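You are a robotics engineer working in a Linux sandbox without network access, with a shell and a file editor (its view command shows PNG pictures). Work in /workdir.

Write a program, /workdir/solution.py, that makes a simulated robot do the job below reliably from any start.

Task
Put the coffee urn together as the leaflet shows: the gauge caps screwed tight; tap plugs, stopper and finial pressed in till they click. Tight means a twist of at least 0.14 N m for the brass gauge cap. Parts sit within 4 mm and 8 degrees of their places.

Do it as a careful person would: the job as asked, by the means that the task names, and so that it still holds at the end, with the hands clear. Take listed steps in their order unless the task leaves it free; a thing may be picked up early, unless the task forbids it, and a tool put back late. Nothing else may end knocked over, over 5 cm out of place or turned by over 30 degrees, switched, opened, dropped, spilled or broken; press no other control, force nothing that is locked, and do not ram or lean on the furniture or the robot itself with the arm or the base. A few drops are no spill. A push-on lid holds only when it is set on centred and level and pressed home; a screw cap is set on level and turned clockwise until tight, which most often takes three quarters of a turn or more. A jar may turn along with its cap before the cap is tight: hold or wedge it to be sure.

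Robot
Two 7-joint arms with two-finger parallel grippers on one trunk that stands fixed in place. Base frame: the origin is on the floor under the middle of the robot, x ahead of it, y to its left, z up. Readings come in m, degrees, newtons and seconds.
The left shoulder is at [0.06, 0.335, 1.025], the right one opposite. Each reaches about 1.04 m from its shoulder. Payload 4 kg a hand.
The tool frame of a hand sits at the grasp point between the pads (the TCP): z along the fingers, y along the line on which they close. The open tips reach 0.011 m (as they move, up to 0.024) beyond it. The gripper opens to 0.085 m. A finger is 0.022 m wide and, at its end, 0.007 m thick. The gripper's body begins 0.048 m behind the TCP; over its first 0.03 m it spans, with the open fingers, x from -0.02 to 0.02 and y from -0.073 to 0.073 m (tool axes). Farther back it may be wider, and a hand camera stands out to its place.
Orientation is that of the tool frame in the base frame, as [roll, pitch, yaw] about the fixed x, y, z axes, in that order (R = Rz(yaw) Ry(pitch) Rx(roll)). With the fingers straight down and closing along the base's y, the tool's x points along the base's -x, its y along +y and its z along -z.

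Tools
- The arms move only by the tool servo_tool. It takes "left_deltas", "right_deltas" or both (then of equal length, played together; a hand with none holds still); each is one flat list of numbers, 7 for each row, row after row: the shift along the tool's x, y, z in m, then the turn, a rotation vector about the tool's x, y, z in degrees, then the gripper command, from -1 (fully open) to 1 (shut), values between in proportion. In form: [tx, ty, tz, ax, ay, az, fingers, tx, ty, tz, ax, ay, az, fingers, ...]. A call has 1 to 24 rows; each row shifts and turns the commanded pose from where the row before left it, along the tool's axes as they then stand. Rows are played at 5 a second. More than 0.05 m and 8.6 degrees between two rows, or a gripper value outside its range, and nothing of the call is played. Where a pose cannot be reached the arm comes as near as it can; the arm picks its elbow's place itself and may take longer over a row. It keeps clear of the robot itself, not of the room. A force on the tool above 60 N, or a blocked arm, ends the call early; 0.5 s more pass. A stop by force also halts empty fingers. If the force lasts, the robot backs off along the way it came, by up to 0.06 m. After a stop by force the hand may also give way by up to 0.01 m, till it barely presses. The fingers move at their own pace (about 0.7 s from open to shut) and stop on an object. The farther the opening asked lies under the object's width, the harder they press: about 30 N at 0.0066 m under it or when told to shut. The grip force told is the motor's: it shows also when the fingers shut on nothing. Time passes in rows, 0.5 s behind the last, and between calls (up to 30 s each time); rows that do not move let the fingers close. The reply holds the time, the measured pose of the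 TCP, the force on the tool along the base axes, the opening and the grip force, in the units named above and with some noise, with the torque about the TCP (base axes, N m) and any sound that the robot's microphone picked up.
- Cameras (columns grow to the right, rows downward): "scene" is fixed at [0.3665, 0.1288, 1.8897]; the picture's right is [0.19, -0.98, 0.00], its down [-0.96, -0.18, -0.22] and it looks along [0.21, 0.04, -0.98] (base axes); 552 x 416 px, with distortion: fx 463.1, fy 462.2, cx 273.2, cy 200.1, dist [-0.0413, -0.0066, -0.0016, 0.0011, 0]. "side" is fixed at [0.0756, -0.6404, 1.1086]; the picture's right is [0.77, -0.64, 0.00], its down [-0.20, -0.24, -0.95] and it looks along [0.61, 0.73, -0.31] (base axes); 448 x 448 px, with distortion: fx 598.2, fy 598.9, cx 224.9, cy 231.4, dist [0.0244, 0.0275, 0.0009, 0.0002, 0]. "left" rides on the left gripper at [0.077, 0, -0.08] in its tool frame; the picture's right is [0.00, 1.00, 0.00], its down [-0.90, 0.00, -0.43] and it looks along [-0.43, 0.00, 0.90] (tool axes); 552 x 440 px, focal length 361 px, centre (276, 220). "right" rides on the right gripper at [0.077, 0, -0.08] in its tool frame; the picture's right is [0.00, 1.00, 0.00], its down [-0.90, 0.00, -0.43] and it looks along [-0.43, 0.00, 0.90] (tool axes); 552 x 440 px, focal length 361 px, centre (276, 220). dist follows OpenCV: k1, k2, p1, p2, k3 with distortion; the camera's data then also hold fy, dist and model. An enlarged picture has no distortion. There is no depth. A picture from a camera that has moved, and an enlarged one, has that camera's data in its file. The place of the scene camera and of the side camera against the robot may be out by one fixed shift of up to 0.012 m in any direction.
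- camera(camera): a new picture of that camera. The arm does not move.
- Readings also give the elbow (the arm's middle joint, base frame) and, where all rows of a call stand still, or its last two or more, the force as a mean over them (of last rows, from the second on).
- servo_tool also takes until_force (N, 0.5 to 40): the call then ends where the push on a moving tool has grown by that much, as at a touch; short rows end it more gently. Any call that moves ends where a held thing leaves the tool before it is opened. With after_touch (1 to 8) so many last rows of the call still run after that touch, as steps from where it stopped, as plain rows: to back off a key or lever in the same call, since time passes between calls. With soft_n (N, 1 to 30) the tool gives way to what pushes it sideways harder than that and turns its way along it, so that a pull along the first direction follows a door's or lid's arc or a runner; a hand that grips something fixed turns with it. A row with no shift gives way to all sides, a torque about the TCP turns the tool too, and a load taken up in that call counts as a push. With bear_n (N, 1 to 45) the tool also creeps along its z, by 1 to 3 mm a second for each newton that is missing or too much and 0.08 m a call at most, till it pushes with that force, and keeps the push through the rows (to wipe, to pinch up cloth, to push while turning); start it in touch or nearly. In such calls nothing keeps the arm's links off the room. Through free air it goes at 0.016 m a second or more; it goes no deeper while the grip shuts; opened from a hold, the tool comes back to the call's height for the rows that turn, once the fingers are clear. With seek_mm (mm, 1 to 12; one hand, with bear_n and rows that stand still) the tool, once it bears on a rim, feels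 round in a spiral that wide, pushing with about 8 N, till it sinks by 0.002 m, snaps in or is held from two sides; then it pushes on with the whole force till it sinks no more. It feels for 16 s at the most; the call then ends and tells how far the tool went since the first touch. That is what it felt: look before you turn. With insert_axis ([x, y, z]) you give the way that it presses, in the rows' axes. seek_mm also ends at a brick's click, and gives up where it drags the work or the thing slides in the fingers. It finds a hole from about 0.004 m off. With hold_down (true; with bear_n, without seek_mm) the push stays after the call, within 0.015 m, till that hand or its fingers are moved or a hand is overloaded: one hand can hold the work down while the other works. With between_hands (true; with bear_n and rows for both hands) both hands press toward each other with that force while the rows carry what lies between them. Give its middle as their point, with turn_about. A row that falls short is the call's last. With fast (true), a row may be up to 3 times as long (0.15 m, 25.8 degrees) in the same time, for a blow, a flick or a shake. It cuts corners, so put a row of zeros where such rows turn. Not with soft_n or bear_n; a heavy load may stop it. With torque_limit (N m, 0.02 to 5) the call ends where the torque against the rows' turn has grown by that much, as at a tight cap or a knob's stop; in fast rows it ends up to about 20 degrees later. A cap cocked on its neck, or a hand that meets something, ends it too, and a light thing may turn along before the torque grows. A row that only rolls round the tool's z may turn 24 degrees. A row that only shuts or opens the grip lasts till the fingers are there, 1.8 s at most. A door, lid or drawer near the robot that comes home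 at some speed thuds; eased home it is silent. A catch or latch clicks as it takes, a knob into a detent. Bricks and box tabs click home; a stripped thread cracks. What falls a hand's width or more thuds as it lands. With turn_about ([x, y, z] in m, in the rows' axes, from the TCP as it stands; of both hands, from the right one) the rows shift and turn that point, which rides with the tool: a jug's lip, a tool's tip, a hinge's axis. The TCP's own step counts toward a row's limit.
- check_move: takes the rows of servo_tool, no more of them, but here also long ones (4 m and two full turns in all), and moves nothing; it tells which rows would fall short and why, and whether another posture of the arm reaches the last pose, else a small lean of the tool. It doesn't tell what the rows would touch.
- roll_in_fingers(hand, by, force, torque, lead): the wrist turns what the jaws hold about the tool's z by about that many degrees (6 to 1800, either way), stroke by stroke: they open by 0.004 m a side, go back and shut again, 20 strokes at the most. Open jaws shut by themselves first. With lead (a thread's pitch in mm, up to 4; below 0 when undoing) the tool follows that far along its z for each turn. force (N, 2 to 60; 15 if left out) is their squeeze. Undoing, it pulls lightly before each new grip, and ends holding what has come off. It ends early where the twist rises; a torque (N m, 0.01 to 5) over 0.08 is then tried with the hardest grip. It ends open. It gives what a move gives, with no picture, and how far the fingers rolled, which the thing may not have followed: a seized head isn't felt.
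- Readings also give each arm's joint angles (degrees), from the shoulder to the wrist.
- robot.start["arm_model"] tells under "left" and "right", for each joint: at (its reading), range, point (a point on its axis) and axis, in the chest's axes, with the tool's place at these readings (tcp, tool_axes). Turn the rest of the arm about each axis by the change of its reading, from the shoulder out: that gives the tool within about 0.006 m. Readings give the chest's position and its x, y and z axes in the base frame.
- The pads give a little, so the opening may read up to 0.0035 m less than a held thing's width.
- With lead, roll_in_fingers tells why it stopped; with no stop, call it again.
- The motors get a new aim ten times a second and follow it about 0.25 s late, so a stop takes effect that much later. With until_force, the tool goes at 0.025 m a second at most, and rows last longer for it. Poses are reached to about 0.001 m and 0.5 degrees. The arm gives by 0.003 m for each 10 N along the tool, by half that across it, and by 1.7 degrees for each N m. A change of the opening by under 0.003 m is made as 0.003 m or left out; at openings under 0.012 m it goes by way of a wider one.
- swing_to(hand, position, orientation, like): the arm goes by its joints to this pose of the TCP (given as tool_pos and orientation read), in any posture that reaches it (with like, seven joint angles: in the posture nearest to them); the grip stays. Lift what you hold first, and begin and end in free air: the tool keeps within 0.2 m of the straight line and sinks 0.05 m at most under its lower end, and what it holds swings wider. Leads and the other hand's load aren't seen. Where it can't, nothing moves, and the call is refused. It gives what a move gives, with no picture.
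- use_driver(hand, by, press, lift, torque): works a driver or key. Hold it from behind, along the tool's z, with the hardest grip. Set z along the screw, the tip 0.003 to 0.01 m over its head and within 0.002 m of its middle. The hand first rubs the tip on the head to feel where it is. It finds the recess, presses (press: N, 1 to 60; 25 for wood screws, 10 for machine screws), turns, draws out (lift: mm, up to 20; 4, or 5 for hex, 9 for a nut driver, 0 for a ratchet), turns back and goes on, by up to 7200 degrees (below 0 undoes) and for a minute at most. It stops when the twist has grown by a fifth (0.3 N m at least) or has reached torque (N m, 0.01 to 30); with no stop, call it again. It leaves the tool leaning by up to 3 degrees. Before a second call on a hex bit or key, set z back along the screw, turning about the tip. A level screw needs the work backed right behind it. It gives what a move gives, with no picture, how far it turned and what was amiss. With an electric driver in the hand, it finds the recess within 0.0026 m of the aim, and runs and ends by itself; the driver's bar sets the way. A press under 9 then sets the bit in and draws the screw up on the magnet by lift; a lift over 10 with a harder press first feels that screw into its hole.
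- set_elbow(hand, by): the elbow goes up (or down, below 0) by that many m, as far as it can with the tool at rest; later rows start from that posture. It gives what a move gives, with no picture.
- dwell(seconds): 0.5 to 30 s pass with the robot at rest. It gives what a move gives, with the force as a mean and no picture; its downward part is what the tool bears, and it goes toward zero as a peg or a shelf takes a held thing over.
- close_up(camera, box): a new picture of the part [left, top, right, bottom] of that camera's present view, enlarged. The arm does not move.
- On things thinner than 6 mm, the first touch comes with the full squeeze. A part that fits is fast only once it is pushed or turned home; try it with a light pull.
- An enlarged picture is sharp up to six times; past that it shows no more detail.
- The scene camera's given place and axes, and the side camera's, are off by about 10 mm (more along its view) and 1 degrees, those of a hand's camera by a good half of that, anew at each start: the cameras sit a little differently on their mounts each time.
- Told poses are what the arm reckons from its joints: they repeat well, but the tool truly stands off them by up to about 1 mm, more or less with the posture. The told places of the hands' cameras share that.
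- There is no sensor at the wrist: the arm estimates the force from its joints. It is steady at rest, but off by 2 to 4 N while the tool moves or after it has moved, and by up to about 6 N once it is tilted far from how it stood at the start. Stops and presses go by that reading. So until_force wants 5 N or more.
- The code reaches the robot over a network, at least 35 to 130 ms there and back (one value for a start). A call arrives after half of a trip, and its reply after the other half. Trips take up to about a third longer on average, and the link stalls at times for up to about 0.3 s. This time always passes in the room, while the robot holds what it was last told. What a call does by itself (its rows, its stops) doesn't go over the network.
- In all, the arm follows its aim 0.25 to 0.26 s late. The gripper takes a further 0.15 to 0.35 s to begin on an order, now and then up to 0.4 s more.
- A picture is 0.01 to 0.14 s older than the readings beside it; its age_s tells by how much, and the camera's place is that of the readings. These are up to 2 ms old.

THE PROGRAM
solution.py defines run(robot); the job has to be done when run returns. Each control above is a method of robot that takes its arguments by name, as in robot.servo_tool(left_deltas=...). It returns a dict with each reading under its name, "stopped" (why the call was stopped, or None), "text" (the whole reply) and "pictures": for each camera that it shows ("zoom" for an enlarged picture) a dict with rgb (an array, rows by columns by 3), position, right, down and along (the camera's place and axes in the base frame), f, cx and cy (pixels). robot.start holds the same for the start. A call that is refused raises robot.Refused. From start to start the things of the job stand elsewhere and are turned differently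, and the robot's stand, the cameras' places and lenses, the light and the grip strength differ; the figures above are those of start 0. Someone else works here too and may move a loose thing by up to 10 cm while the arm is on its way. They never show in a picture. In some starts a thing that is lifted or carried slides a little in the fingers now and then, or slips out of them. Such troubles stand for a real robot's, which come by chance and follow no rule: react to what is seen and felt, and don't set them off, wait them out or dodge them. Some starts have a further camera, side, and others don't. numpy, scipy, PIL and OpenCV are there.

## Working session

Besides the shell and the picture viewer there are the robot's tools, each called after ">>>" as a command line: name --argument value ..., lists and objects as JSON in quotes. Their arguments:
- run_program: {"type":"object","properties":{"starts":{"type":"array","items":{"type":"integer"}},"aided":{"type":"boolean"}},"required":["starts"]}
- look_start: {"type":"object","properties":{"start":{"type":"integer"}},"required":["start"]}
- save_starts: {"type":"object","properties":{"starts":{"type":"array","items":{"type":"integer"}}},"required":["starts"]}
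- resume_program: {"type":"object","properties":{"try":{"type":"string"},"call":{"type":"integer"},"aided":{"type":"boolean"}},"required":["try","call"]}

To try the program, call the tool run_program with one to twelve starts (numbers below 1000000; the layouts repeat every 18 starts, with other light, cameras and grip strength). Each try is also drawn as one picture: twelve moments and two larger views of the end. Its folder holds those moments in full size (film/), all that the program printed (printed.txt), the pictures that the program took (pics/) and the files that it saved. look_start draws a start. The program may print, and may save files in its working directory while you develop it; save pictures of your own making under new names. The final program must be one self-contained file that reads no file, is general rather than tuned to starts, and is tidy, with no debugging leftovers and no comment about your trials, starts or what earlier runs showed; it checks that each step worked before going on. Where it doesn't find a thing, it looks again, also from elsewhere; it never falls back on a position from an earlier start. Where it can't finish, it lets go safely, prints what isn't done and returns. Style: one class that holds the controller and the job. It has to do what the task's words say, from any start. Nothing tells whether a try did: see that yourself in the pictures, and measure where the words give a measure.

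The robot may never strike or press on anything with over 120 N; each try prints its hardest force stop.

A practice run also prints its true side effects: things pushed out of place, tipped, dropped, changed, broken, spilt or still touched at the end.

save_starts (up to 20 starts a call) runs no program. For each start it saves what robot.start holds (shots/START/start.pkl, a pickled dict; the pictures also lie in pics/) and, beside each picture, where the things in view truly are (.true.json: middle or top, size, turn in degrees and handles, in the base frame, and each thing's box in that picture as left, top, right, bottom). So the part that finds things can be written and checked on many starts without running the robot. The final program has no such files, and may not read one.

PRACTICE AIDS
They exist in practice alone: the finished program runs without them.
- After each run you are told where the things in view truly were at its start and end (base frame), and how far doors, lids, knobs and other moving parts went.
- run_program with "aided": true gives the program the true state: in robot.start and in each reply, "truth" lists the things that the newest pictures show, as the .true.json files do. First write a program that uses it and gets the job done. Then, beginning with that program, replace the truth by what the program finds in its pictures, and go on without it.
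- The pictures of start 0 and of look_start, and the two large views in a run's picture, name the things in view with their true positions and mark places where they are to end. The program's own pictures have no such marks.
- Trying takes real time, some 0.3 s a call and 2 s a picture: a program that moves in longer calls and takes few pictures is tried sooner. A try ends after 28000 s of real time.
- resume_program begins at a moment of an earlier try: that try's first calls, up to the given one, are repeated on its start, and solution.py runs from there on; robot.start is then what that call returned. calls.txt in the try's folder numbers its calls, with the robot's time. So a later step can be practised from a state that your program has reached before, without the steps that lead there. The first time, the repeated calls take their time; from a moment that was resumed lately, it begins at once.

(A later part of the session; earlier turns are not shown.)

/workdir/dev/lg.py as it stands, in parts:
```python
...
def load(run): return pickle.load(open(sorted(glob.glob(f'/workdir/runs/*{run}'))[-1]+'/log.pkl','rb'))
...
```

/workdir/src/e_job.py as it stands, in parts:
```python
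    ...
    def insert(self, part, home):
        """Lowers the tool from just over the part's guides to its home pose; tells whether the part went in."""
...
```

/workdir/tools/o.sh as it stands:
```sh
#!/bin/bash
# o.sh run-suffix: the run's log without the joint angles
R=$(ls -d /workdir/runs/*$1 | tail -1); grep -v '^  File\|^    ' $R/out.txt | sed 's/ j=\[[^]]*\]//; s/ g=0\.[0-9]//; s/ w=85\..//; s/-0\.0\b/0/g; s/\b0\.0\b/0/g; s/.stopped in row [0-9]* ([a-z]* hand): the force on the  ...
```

>>> run_program --starts '[0,1,2,3]' --aided true

```text
start 0: the program ran to its end; ended at 151 s after 98 calls; force stops 0; side effects: none; picture: runs/046_start0/film.png
truly, at the start (base frame, m): inner coffee pot middle [0.769, 0.288, 0.78], turned -90.0 degrees; brass filter basket middle [0.785, 0.478, 0.75], turned -98.0 degrees; water spreader middle [0.597, 0.505, 0.733], turned -81.0 degrees; domed urn lid middle [0.835, -0.137, 0.765], turned -102.0 degrees; urn drip tray middle [0.545, 0.327, 0.73], turned -81.0 degrees; black drip grid middle [0.65, 0.311, 0.734], turned -90.0 degrees; gauge glass middle [0.648, -0.075, 0.777], turned -95.0 degrees; orange gauge seal middle [0.552, -0.048, 0.724], turned -111.0 degrees; gauge glass middle [0.645, -0.122, 0.777], turned -95.0 degrees; orange gauge seal middle [0.546, -0.117, 0.724], turned -94.0 degrees; brass finial middle [0.718, -0.119, 0.738], turned -112.0 degrees; brass gauge cap middle [0.536, -0.157, 0.734], turned -94.0 degrees; blue tap plug middle [0.641, -0.172, 0.748], turned -95.0 degrees; brass gauge cap middle [0.52, -0.212, 0.734], turned -87.0 degrees; red tap plug middle [0.636, -0.228, 0.748], turned -95.0 degrees; black filler stopper middle [0.549, -0.276, 0.734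], turned -121.0 degrees
truly, at the end (base frame, m): inner coffee pot middle [0.769, 0.288, 0.78], turned -90.0 degrees; brass filter basket middle [0.785, 0.478, 0.75], turned -98.0 degrees; water spreader middle [0.597, 0.505, 0.733], turned -81.0 degrees; domed urn lid middle [0.835, -0.137, 0.765], turned -102.0 degrees; urn drip tray middle [0.558, 0.111, 0.734], turned -90.0 degrees; black drip grid middle [0.65, 0.311, 0.734], turned -90.0 degrees; gauge glass middle [0.648, -0.075, 0.777], turned -95.0 degrees; orange gauge seal middle [0.552, -0.048, 0.724], turned -111.0 degrees; gauge glass middle [0.645, -0.122, 0.777], turned -95.0 degrees; orange gauge seal middle [0.546, -0.117, 0.724], turned -94.0 degrees; brass finial middle [0.718, -0.119, 0.738], turned -112.0 degrees; brass gauge cap middle [0.536, -0.157, 0.734], turned -94.0 degrees; blue tap plug middle [0.641, -0.172, 0.748], turned -95.0 degrees; brass gauge cap middle [0.52, -0.212, 0.734], turned -87.0 degrees; red tap plug middle [0.636, -0.228, 0.748], turned -95.0 degrees; black filler stopper middle [0.549, -0.276, 0.734], turned -121.0 degrees
grid: there is no room to take the grid and put it in
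grid: there is no room to take the grid and put it in
grid: there is no room to take the grid and put it in
grid: there is no room to take the grid and put it in
grid: there is no room to take the grid and put it in
Traceback (most recent call last):
RuntimeError: there is no room to take the grid and put it in
spent {'servo_tool': (35, 36), 'swing_to': (3, 5), 'check_move': (20, 6), 'camera': (22, 10), 'close_up': (18, 10)} 120 cpu 36

start 1: the program ran to its end; ended at 421 s after 314 calls; force stops 0; side effects: none; picture: runs/046_start1/film.png
truly, at the start (base frame, m): inner coffee pot middle [0.876, 0.182, 0.78], turned -89.0 degrees; brass filter basket middle [0.776, 0.385, 0.75], turned -89.0 degrees; water spreader middle [0.655, 0.482, 0.733], turned -78.0 degrees; domed urn lid middle [0.763, -0.241, 0.765], turned -94.0 degrees; urn drip tray middle [0.542, 0.284, 0.73], turned -100.0 degrees; black drip grid middle [0.641, 0.293, 0.734], turned -91.0 degrees; gauge glass middle [0.639, -0.094, 0.777], turned -95.0 degrees; orange gauge seal middle [0.621, -0.035, 0.724], turned -85.0 degrees; gauge glass middle [0.635, -0.141, 0.777], turned -95.0 degrees; orange gauge seal middle [0.538, -0.106, 0.724], turned -99.0 degrees; brass finial middle [0.789, -0.045, 0.738], turned -83.0 degrees; brass gauge cap middle [0.547, -0.154, 0.734], turned -95.0 degrees; blue tap plug middle [0.631, -0.191, 0.748], turned -95.0 degrees; brass gauge cap middle [0.511, -0.222, 0.734], turned -93.0 degrees; red tap plug middle [0.626, -0.247, 0.748], turned -95.0 degrees; black filler stopper middle [0.554, -0.304, 0.734], turned -91.0 degrees
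truly, at the end (base frame, m): inner coffee pot middle [0.848, 0.256, 0.779], turned -59.0 degrees; brass filter basket middle [0.773, 0.427, 0.75], turned -88.0 degrees; water spreader middle [0.655, 0.483, 0.733], turned -81.0 degrees; domed urn lid middle [0.725, -0.039, 0.765], turned -72.0 degrees; urn drip tray middle [0.566, 0.11, 0.734], turned 90.0 degrees; black drip grid middle [0.566, 0.11, 0.742], turned -89.0 degrees; gauge glass middle [0.638, -0.095, 0.777], turned -88.0 degrees; orange gauge seal middle [0.641, -0.046, 0.724], turned -137.0 degrees; gauge glass middle [0.634, -0.141, 0.777], turned -95.0 degrees; orange gauge seal middle [0.567, -0.003, 0.724], turned 105.0 degrees; brass finial middle [0.741, -0.071, 0.733], turned 43.0 degrees; brass gauge cap middle [0.592, -0.156, 0.734], turned 150.0 degrees; blue tap plug middle [0.644, -0.119, 0.754], turned -92.0 degrees; brass gauge cap middle [0.573, -0.114, 0.734], turned -10.0 degrees; red tap plug middle [0.627, -0.248, 0.748], turned -110.0 degrees; black filler stopper middle [0.542, -0.321, 0.735], turned -59.0 degrees
TRUE black drip grid [0.566, 0.11, 0.742] 0 -89.0
TRUE gauge glass [0.638, -0.095, 0.777] 0 -88.0
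TRUE orange gauge seal [0.641, -0.046, 0.724] 180 -137.0
TRUE gauge glass [0.634, -0.141, 0.777] 0 -95.0
TRUE orange gauge seal [0.567, -0.003, 0.724] 180 105.0
TRUE brass finial [0.741, -0.071, 0.733] 80 43.0
TRUE brass gauge cap [0.592, -0.156, 0.734] 90 150.0
TRUE blue tap plug [0.644, -0.119, 0.754] 102 -92.0
TRUE brass gauge cap [0.573, -0.114, 0.734] 0 -10.0
TRUE red tap plug [0.627, -0.248, 0.748] 1 -110.0
TRUE black filler stopper [0.542, -0.321, 0.735] 66 -59.0
spent {'servo_tool': (153, 118), 'swing_to': (7, 10), 'check_move': (52, 12), 'camera': (71, 32), 'close_up': (17, 8), 'dwell': (14, 10)} 256 cpu 49

start 2: the program ran to its end; ended at 440 s after 301 calls; force stops 0; side effects: urn seal1 on the floor; picture: runs/046_start2/film.png
truly, at the start (base frame, m): inner coffee pot middle [0.77, 0.292, 0.78], turned -79.0 degrees; brass filter basket middle [0.727, 0.445, 0.75], turned -88.0 degrees; water spreader middle [0.555, 0.441, 0.733], turned -91.0 degrees; domed urn lid middle [0.877, -0.219, 0.765], turned -84.0 degrees; urn drip tray middle [0.544, 0.302, 0.73], turned -88.0 degrees; black drip grid middle [0.646, 0.277, 0.734], turned -91.0 degrees; gauge glass middle [0.637, -0.046, 0.777], turned -85.0 degrees; orange gauge seal middle [0.564, -0.053, 0.724], turned -100.0 degrees; gauge glass middle [0.641, -0.093, 0.777], turned -85.0 degrees; orange gauge seal middle [0.504, -0.082, 0.724], turned -85.0 degrees; brass finial middle [0.714, -0.047, 0.738], turned -71.0 degrees; brass gauge cap middle [0.534, -0.146, 0.734], turned -122.0 degrees; blue tap plug middle [0.645, -0.143, 0.748], turned -85.0 degrees; brass gauge cap middle [0.518, -0.198, 0.734], turned -104.0 degrees; red tap plug middle [0.65, -0.198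, 0.748], turned -85.0 degrees; black filler stopper middle [0.572, -0.202, 0.734], turned -105.0 degrees
truly, at the end (base frame, m): inner coffee pot middle [0.747, 0.269, 0.78], turned -83.0 degrees; brass filter basket middle [0.751, 0.268, 0.851], turned -105.0 degrees; water spreader middle [0.555, 0.441, 0.733], turned -91.0 degrees; domed urn lid middle [0.878, -0.217, 0.765], turned -84.0 degrees; urn drip tray middle [0.565, 0.109, 0.734], turned -90.0 degrees; black drip grid middle [0.566, 0.108, 0.742], turned -90.0 degrees; gauge glass middle [0.637, -0.046, 0.777], turned -85.0 degrees; orange gauge seal middle [0.592, 0.007, 0.724], turned -114.0 degrees; gauge glass middle [0.625, 0.135, 0.777], turned -62.0 degrees; orange gauge seal middle [0.431, -0.271, 0.004], turned -108.0 degrees; brass finial middle [0.748, -0.271, 0.733], turned -159.0 degrees; brass gauge cap middle [0.61, -0.168, 0.734], turned 3.0 degrees; blue tap plug middle [0.646, -0.143, 0.748], turned -74.0 degrees; brass gauge cap middle [0.517, -0.204, 0.734], turned -100.0 degrees; red tap plug middle [0.649, -0.199, 0.748], turned -63.0 degrees; black filler stopper middle [0.513, -0.163, 0.734], turned -144.0 degrees
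TRUE black drip grid [0.566, 0.108, 0.742] 0 -90.0
TRUE gauge glass [0.637, -0.046, 0.777] 0 -85.0
TRUE orange gauge seal [0.592, 0.007, 0.724] 0 -114.0
TRUE gauge glass [0.625, 0.135, 0.777] 1 -62.0
TRUE orange gauge seal [0.431, -0.271, 0.004] 180 -108.0
TRUE brass finial [0.748, -0.271, 0.733] 80 -159.0
TRUE brass gauge cap [0.61, -0.168, 0.734] 90 3.0
TRUE blue tap plug [0.646, -0.143, 0.748] 0 -74.0
TRUE brass gauge cap [0.517, -0.204, 0.734] 0 -100.0
TRUE red tap plug [0.649, -0.199, 0.748] 0 -63.0
TRUE black filler stopper [0.513, -0.163, 0.734] 180 -144.0
spent {'servo_tool': (149, 119), 'swing_to': (6, 9), 'check_move': (48, 12), 'camera': (66, 30), 'close_up': (19, 10), 'dwell': (13, 10)} 253 cpu 45

start 3: the program ran to its end; ended at 421 s after 310 calls; force stops 0; side effects: none; picture: runs/046_start3/film.png
truly, at the start (base frame, m): inner coffee pot middle [0.767, 0.283, 0.78], turned -97.0 degrees; brass filter basket middle [0.746, 0.465, 0.75], turned -83.0 degrees; water spreader middle [0.554, 0.45, 0.733], turned -66.0 degrees; domed urn lid middle [0.847, -0.133, 0.765], turned -87.0 degrees; urn drip tray middle [0.553, 0.281, 0.73], turned -93.0 degrees; black drip grid middle [0.645, 0.3, 0.734], turned -90.0 degrees; gauge glass middle [0.651, -0.047, 0.777], turned -89.0 degrees; orange gauge seal middle [0.56, -0.052, 0.724], turned -119.0 degrees; gauge glass middle [0.652, -0.094, 0.777], turned -89.0 degrees; orange gauge seal middle [0.519, -0.081, 0.724], turned -83.0 degrees; brass finial middle [0.712, -0.086, 0.738], turned -114.0 degrees; brass gauge cap middle [0.533, -0.16, 0.734], turned -80.0 degrees; blue tap plug middle [0.652, -0.144, 0.748], turned -89.0 degrees; brass gauge cap middle [0.653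, -0.276, 0.734], turned -96.0 degrees; red tap plug middle [0.653, -0.2, 0.748], turned -89.0 degrees; black filler stopper middle [0.524, -0.211, 0.734], turned -90.0 degrees
truly, at the end (base frame, m): inner coffee pot middle [0.814, 0.62, 0.779], turned -158.0 degrees; brass filter basket middle [0.828, 0.382, 0.75], turned -10.0 degrees; water spreader middle [0.554, 0.45, 0.733], turned -66.0 degrees; domed urn lid middle [0.724, 0.093, 0.962], turned -76.0 degrees; urn drip tray middle [0.565, 0.11, 0.734], turned -90.0 degrees; black drip grid middle [0.566, 0.11, 0.742], turned -90.0 degrees; gauge glass middle [0.726, 0.1, 0.81], turned 136.0 degrees; orange gauge seal middle [0.561, -0.049, 0.724], turned -115.0 degrees; gauge glass middle [0.579, 0.123, 0.75], turned 86.0 degrees; orange gauge seal middle [0.588, -0.109, 0.724], turned -77.0 degrees; brass finial middle [0.712, -0.086, 0.738], turned -114.0 degrees; brass gauge cap middle [0.668, 0.025, 0.734], turned 35.0 degrees; blue tap plug middle [0.651, -0.145, 0.748], turned -96.0 degrees; brass gauge cap middle [0.65, -0.239, 0.734], turned -179.0 degrees; red tap plug middle [0.568, 0.069, 0.845], turned -91.0 degrees; black filler stopper middle [0.503, 0.089, 0.734], turned 95.0 degrees
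TRUE black drip grid [0.566, 0.11, 0.742] 0 -90.0
TRUE gauge glass [0.726, 0.1, 0.81] 90 136.0
TRUE orange gauge seal [0.561, -0.049, 0.724] 0 -115.0
TRUE gauge glass [0.579, 0.123, 0.75] 90 86.0
TRUE orange gauge seal [0.588, -0.109, 0.724] 0 -77.0
TRUE brass finial [0.712, -0.086, 0.738] 0 -114.0
TRUE brass gauge cap [0.668, 0.025, 0.734] 180 35.0
TRUE blue tap plug [0.651, -0.145, 0.748] 0 -96.0
TRUE brass gauge cap [0.65, -0.239, 0.734] 90 -179.0
TRUE red tap plug [0.568, 0.069, 0.845] 4 -91.0
TRUE black filler stopper [0.503, 0.089, 0.734] 180 95.0
spent {'servo_tool': (155, 119), 'swing_to': (6, 8), 'check_move': (49, 11), 'camera': (67, 30), 'close_up': (20, 10), 'dwell': (13, 10)} 249 cpu 46
```

```bash
cd /workdir && python3 tools/s.py 046_start0; tools/o.sh 046_start0 | sed -n '/pick tray/,/seated tray/p' | cut -c1-190; grep -h "forced drop" runs/046_start[123]/out.txt | sed 's/ *! forced drop//' | tr '\n' ';'; python3 - <<'EOF'
import sys; sys.path.insert(0,'dev')
import pickle
for s in (1,2,3):
    L=pickle.load(open(f'runs/046_start{s}/log.pkl','rb')); print(s,len(L))
EOF
```

```text
046_start0
p29 tray l c10 T0 b0.65 g0.62 B0.67 g0.67t2 g0.72t3 h3.4t3 SEEK S[-152.5 0.7 4.5] 0.35[-5.1 0.3 0.1] !! grid: there is no room to take the grid and put it in !! grid: there is no room to take the grid and put it in !! grid: there is no room to take the grid and put it in !! grid: there is no room to take the grid and put it in !! grid: there is no room to take the grid and put it in !! RuntimeError: there is no room to take the grid and put it in
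   pick tray left 10.05 23 -81.31 180.00
#59 t=89 l [510.1 320.8 791.5] e[0.7 0 -0.4][-0.1 0 0] F[0.1 1.1 0.7] w=23.1  p29
   before [0.9 -0.9 0] 0.65 | true-est [0.8 0.8 0.1] tilt 0
#61 t=90 l [510.5 319.6 777.0] e[0.2 -0.5 0][-0.1 0 0.3] F[-0.7 -0.3 -0.4] w=23.1 
#62 t=92 l [509.8 320.4 752.5] e[-0.5 0.3 0.5][-0.1 0 -0.2] F[0.8 0.2 -0.3] w=23.1 
#63 t=93 l [509.8 320.4 752.5]  F[0.7 0.5 -0.1] w=2.7 g=25.5 
#64 t=95 l [510.0 319.6 792.6] e[-0.3 -0.5 0.6][-0.1 0.1 -0.2] F[-1.0 -0.2 -1.7] w=2.7 g=24.6  p30
   grip 0.62 | true-est [1.1 1.3 -1.1] tilt 0
   place 4.25 -90.00
#67 t=100 l [586.4 108.9 1021.0] e[0.8 -1.0 -1.0][0.2 0.1 0.1] F[1.1 0.4 -2.0] w=2.7 g=25.2  p31
   base urn [-1.1 -0.1 -0.7] -0.19 0.67
#70 t=105 l [452.2 110.5 766.2] e[0.8 0.2 -0.7][0.2 0 0.2] F[-0.6 -0.2 -1.4] w=2.7 g=24.8  p32
   grip 0.67 | true-est [1.5 0.3 -1.4] tilt 2
#72 t=107 l [445.4 110.7 767.2] e[-0.3 0.3 0.1][-0.2 -0.2 -0.2] F[-1.9 -0.8 -0.3] w=2.7 g=24.9 
#73 t=111 l [526.0 110.6 766.9] e[0.3 0.4 -0.2][0.3 0 0.3] F[-2.3 0.4 -0.3] w=2.7 g=25.6  p33
   grip 0.72 | true-est [1.6 0.3 -1.2] tilt 3
#75 t=113 l [525.2 109.7 765.2] e[-0.5 -0.6 0.1][-0.1 0 -0.1] F[-1.2 -0.3 -2.0] w=2.7 g=25.5 
#76 t=114 l [525.7 110.2 756.5] e[0 -0.1 4.9][0 0 -0.1] F[-2.3 -0.2 -1.1] w=2.7 g=25.4 [STOP]
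   height 3.40 | true-est [0.9 1.1 -1.9] tilt 3
#77 t=132 lbear [520.3 110.6 755.7]  F[-3.7 -5.2 8.2] w=2.7 g=25.6 ['the left tool went since the first touch: [-0.0054,0.0003,-0.0006]']
#78 t=133 l [520.8 110.8 755.6] e[-3.0 0.2 -0.1][0 0.4 0.4] F[-8.5 -5.1 9.7] w=3.1 g=25.4 
#79 t=135 l [520.8 110.8 755.6]  F[-0.8 -0.3 -0.3] w=15.0 
#80 t=138 l [444.7 116.0 773.4] e[3.9 4.9 -6.3][0.4 -0.4 0.9] F[0.4 1.5 -2.9] w=15.0 
#82 t=141 l [585.3 108.5 1020.9] e[0.6 -0.5 -0.2][-0.2 0 0] F[0.3 -0.5 -1.4]  p34
   seated tray [-152.5 0.7 4.5] 0.35 | true-est [-5.1 0.3 0.1] tilt 0 at [-159.0 1.0 14.0] z [4.0 24.0] yaw -90.0
 blue plug [593.4 -53.9 950.4]; red plug [602.3 -181.7 899.4]; seal [587.5 51.8 962.9]; seal [621.3 -36.9 912.8]; cap [581.8 -3.3 966.9]; cap [579.1 -36.7 919.6]; stopper [547.5 -311.1 973.2]; finial [732.6 62.2 1020.4]; spreader [662.3 419.7 915.4]; lid [727.3 -20.6 1039.1]; basket [756.4 427.6 1011.4]; pot [723.3 161.2 1099.6]; blue plug [633.5 -144.5 944.7]; red plug [610.5 -109.8 899.1]; glass [617.7 144.4 1057.6]; glass [630.5 -48.1 894.2]; seal [544.1 2.5 936.1]; seal [622.6 69.3 978.7]; cap [530.2 -145.9 947.6]; cap [511.9 -200.9 797.9]; stopper [587.3 -165.1 997.9]; finial [709.6 1.7 983.4]; lid [870.1 -220.7 849.1]; basket [718.1 221.4 1022.1]; blue plug [640.0 -142.9 824.9]; red plug [555.8 69.8 898.5]; glass [617.9 145.8 1069.6]; glass [645.4 -95.0 1045.0]; seal [556.2 -53.1 878.1]; cap [639.4 -145.6 942.5]; cap [620.4 67.7 984.3]; stopper [540.8 -193.3 973.1]; lid [713.7 106.8 1062.6]; basket [724.2 283.6 1022.2]; pot [734.8 230.2 1087.6];1 88
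2 85
3 87
```

```bash
cd /workdir && cat tools/pv.py; cat dev/lg.py; python3 - <<'EOF'
import pickle,cv2,numpy as np
ims=[]
for s,idx in ((1,(-4,-3)),(2,(-4,-3)),(3,(-4,-3))):
    L=pickle.load(open(f'runs/046_start{s}/log.pkl','rb'))
    ims.append(np.vstack([cv2.imdecode(L[i]['png'],1)[...,::-1] for i in idx]))
cv2.imwrite('v/a.png',np.hstack(ims))
EOF
```

```text
"""pv.py run indices... [c=cols s=scale m=0]: montage of logged pictures with the fitted outlines"""
import sys,glob,pickle,cv2,numpy as np
opt=dict(a.split('=') for a in sys.argv[2:] if '=' in a); idx=[a for a in sys.argv[2:] if '=' not in a]
d=sorted(glob.glob(f'/workdir/runs/*{sys.argv[1]}'))[-1]; L=pickle.load(open(d+'/log.pkl','rb')); ks=[]
for a in idx: ks+=list(range(int(a.split(':')[0]),int(a.split(':')[1]))) if ':' in a else [int(a)]
sc=float(opt.get('s',.75)); cols=int(opt.get('c',4)); ims=[]
for k in ks:
    v=L[k]; im=cv2.resize(cv2.imdecode(v['png'],1),None,fx=sc,fy=sc,interpolation=cv2.INTER_AREA if sc<1 else cv2.INTER_CUBIC); txt=str(v['index'])
    if opt.get('m','1')=='1':
        for kind,pose,q,px in v['marks'][-int(opt.get('n',20)):]:
            for u in px*sc-.5: cv2.circle(im,(int(u[0]*16),int(u[1]*16)),10,(255,0,255) if kind!='urn' else (0,255,0),-1,cv2.LINE_AA,4)
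            txt+=f' {kind[:4]}{q:.2f}'
    cv2.putText(im,txt,(2,12),0,0.4,(255,255,0),1); ims.append(im)
h,w=ims[0].shape[:2]; M=np.zeros((h*((len(ims)+cols-1)//cols),w*min(cols,len(ims)),3),np.uint8)
for k,i in enumerate(ims): M[k//cols*h:k//cols*h+i.shape[0],k%cols*w:k%cols*w+i.shape[1]]=i[:h,:w]
cv2.imwrite('/workdir/v/a.png',M[...,::-1])
"""Offline access to logged pictures."""
import pickle,glob,sys
exec(''.join(open(f).read() for f in sorted(glob.glob('/workdir/src/[a-c]_*.py'))))
np.set_printoptions(precision=1, suppress=True, linewidth=200)
NAMES={'pot':'inner coffee pot','basket':'brass filter basket','spreader':'water spreader','lid':'domed urn lid','tray':'urn drip tray','grid':'black drip grid','glass':'gauge glass','seal':'orange gauge seal','finial':'brass finial','cap':'brass gauge cap','blue plug':'blue tap plug','red plug':'red tap plug','stopper':'black filler stopper'}
def load(run): return pickle.load(open(sorted(glob.glob(f'/workdir/runs/*{run}'))[-1]+'/log.pkl','rb'))
def mk(d):
    v=SimpleNamespace(**d); v.rgb=cv2.imdecode(d['png'],1); v.tone=np.sqrt(v.rgb.astype(np.float32)/255+0.01); v.smooth=cv2.GaussianBlur(v.tone,(0,0),0.7); v.fields={}
    v.gripper=gripper_shape(d['width'])[0]; return v
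def true_err(d,kind,pose):
    c=[t for t in d['truth'] or [] if t['name']==NAMES.get(kind)]
    mid=apply(pose,(0,0,c[0]['size'][2]*500)); t=min(c,key=lambda t:np.linalg.norm(np.array(t['centre'])*1000-mid))
    return np.array(t['centre'])*1000-mid,t['tilt']
def held(L):
    for d in L:
        if d['marks'] and d['marks'][0][0] in HANDLING and abs(d['width']-HANDLING[d['marks'][0][0]].width)<2.8 and d['width']>1: yield d
def draw(v,form,pose,col,im=None,sc=1,others=()):
    im=cv2.resize(v.rgb[...,::-1],None,fx=sc,fy=sc,interpolation=cv2.INTER_CUBIC) if im is None else im
    for p in pixels(v,pose,outline(v,form,pose,5*pixel_size(v,pose)/sc,others)[0]): cv2.circle(im,tuple(int(x) for x in (p*sc-.5)*8),8,col,-1,cv2.LINE_AA,3)
    return im
def tile(ims,c,name='/workdir/v/a.png'):
    h,w=ims[0].shape[:2]; ims=[cv2.resize(i,(w,h)) for i in ims]+[np.zeros((h,w,3),np.uint8)]*(-len(ims)%c)
    cv2.imwrite(name,np.vstack([np.hstack(ims[i:i+c]) for i in range(0,len(ims),c)]))
```

View /workdir/v/a.png

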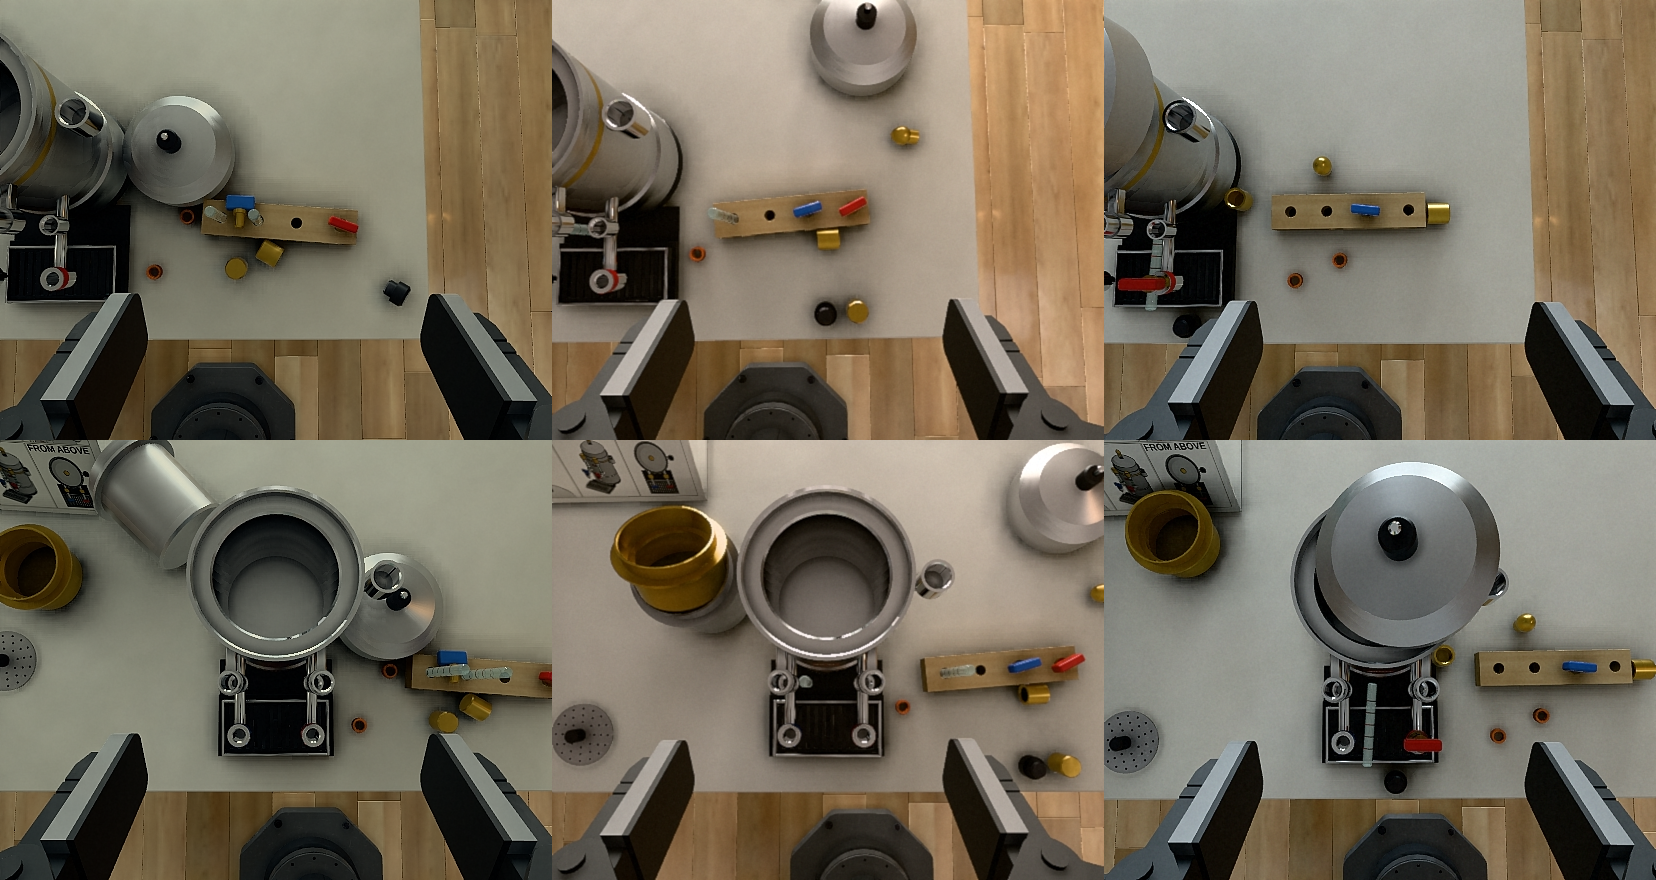

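```bash
cd /workdir && grep -h "fingers rolled" runs/045_start10/out.txt | sed 's/j=\[[^]]*\]//' | cut -c1-700; grep -h "fingers rolled" runs/0[34]*/out.txt | grep -o "fingers rolled: [0-9.]*" | awk '{printf "%s ",$3}'; echo; grep -h -B1 "fingers rolled" runs/045_start10/out.txt | cut -c1-60
```

```text
#307 t=472 l [622.7 149.7 944.7]  F[0.2 -0.5 -0.2] w=41.3 g=0.0  ['fingers rolled: 920.0','strokes: 6']
#308 t=499 l [622.9 150.0 943.8]  F[-0.3 -0.3 -0.8] w=41.3 g=0.1  ['fingers rolled: 143.0','strokes: 3','stopped: the twist at the wrist rose to the torque asked for']
#344 t=609 l [622.8 69.4 945.6]  F[0.1 -0.8 0.0] w=41.3 g=0.0  ['fingers rolled: 920.0','strokes: 6']
#345 t=635 l [622.7 69.9 945.1]  F[-1.1 0.1 0.0] w=41.3 g=0.0  ['fingers rolled: 143.0','strokes: 3','stopped: the twist at the wrist rose to the torque asked for']
920.0 143.0 920.0 143.0 920.0 143.0 920.0 144.0 920.0 143.0 920.0 143.0 920.0 143.0 920.0 144.0 920.0 154.0 920.0 143.0 920.0 143.0 920.0 143.0 920.0 143.0 920.0 143.0 920.0 143.0 920.0 143.0 920.0 143.0 920.0 143.0 920.0 143.0 920.0 143.0 920.0 143.0 920.0 143.0 920.0 143.0 920.0 143.0 920.0 143.0 920.0 143.0 920.0 143.0 920.0 144.0 
#306 t=409 l [622.1 149.8 947.5] e[-0.4 0.1 -0.2][-0.1 0.0 -
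#307 t=472 l [622.7 149.7 944.7]  F[0.2 -0.5 -0.2] w=41.3 g=
#308 t=499 l [622.9 150.0 943.8]  F[-0.3 -0.3 -0.8] w=41.3 g
--
#343 t=545 l [623.2 69.5 948.0] e[0.4 0.2 -0.1][-0.0 0.2 0.1
#344 t=609 l [622.8 69.4 945.6]  F[0.1 -0.8 0.0] w=41.3 g=0.
#345 t=635 l [622.7 69.9 945.1]  F[-1.1 0.1 0.0] w=41.3 g=0.
```

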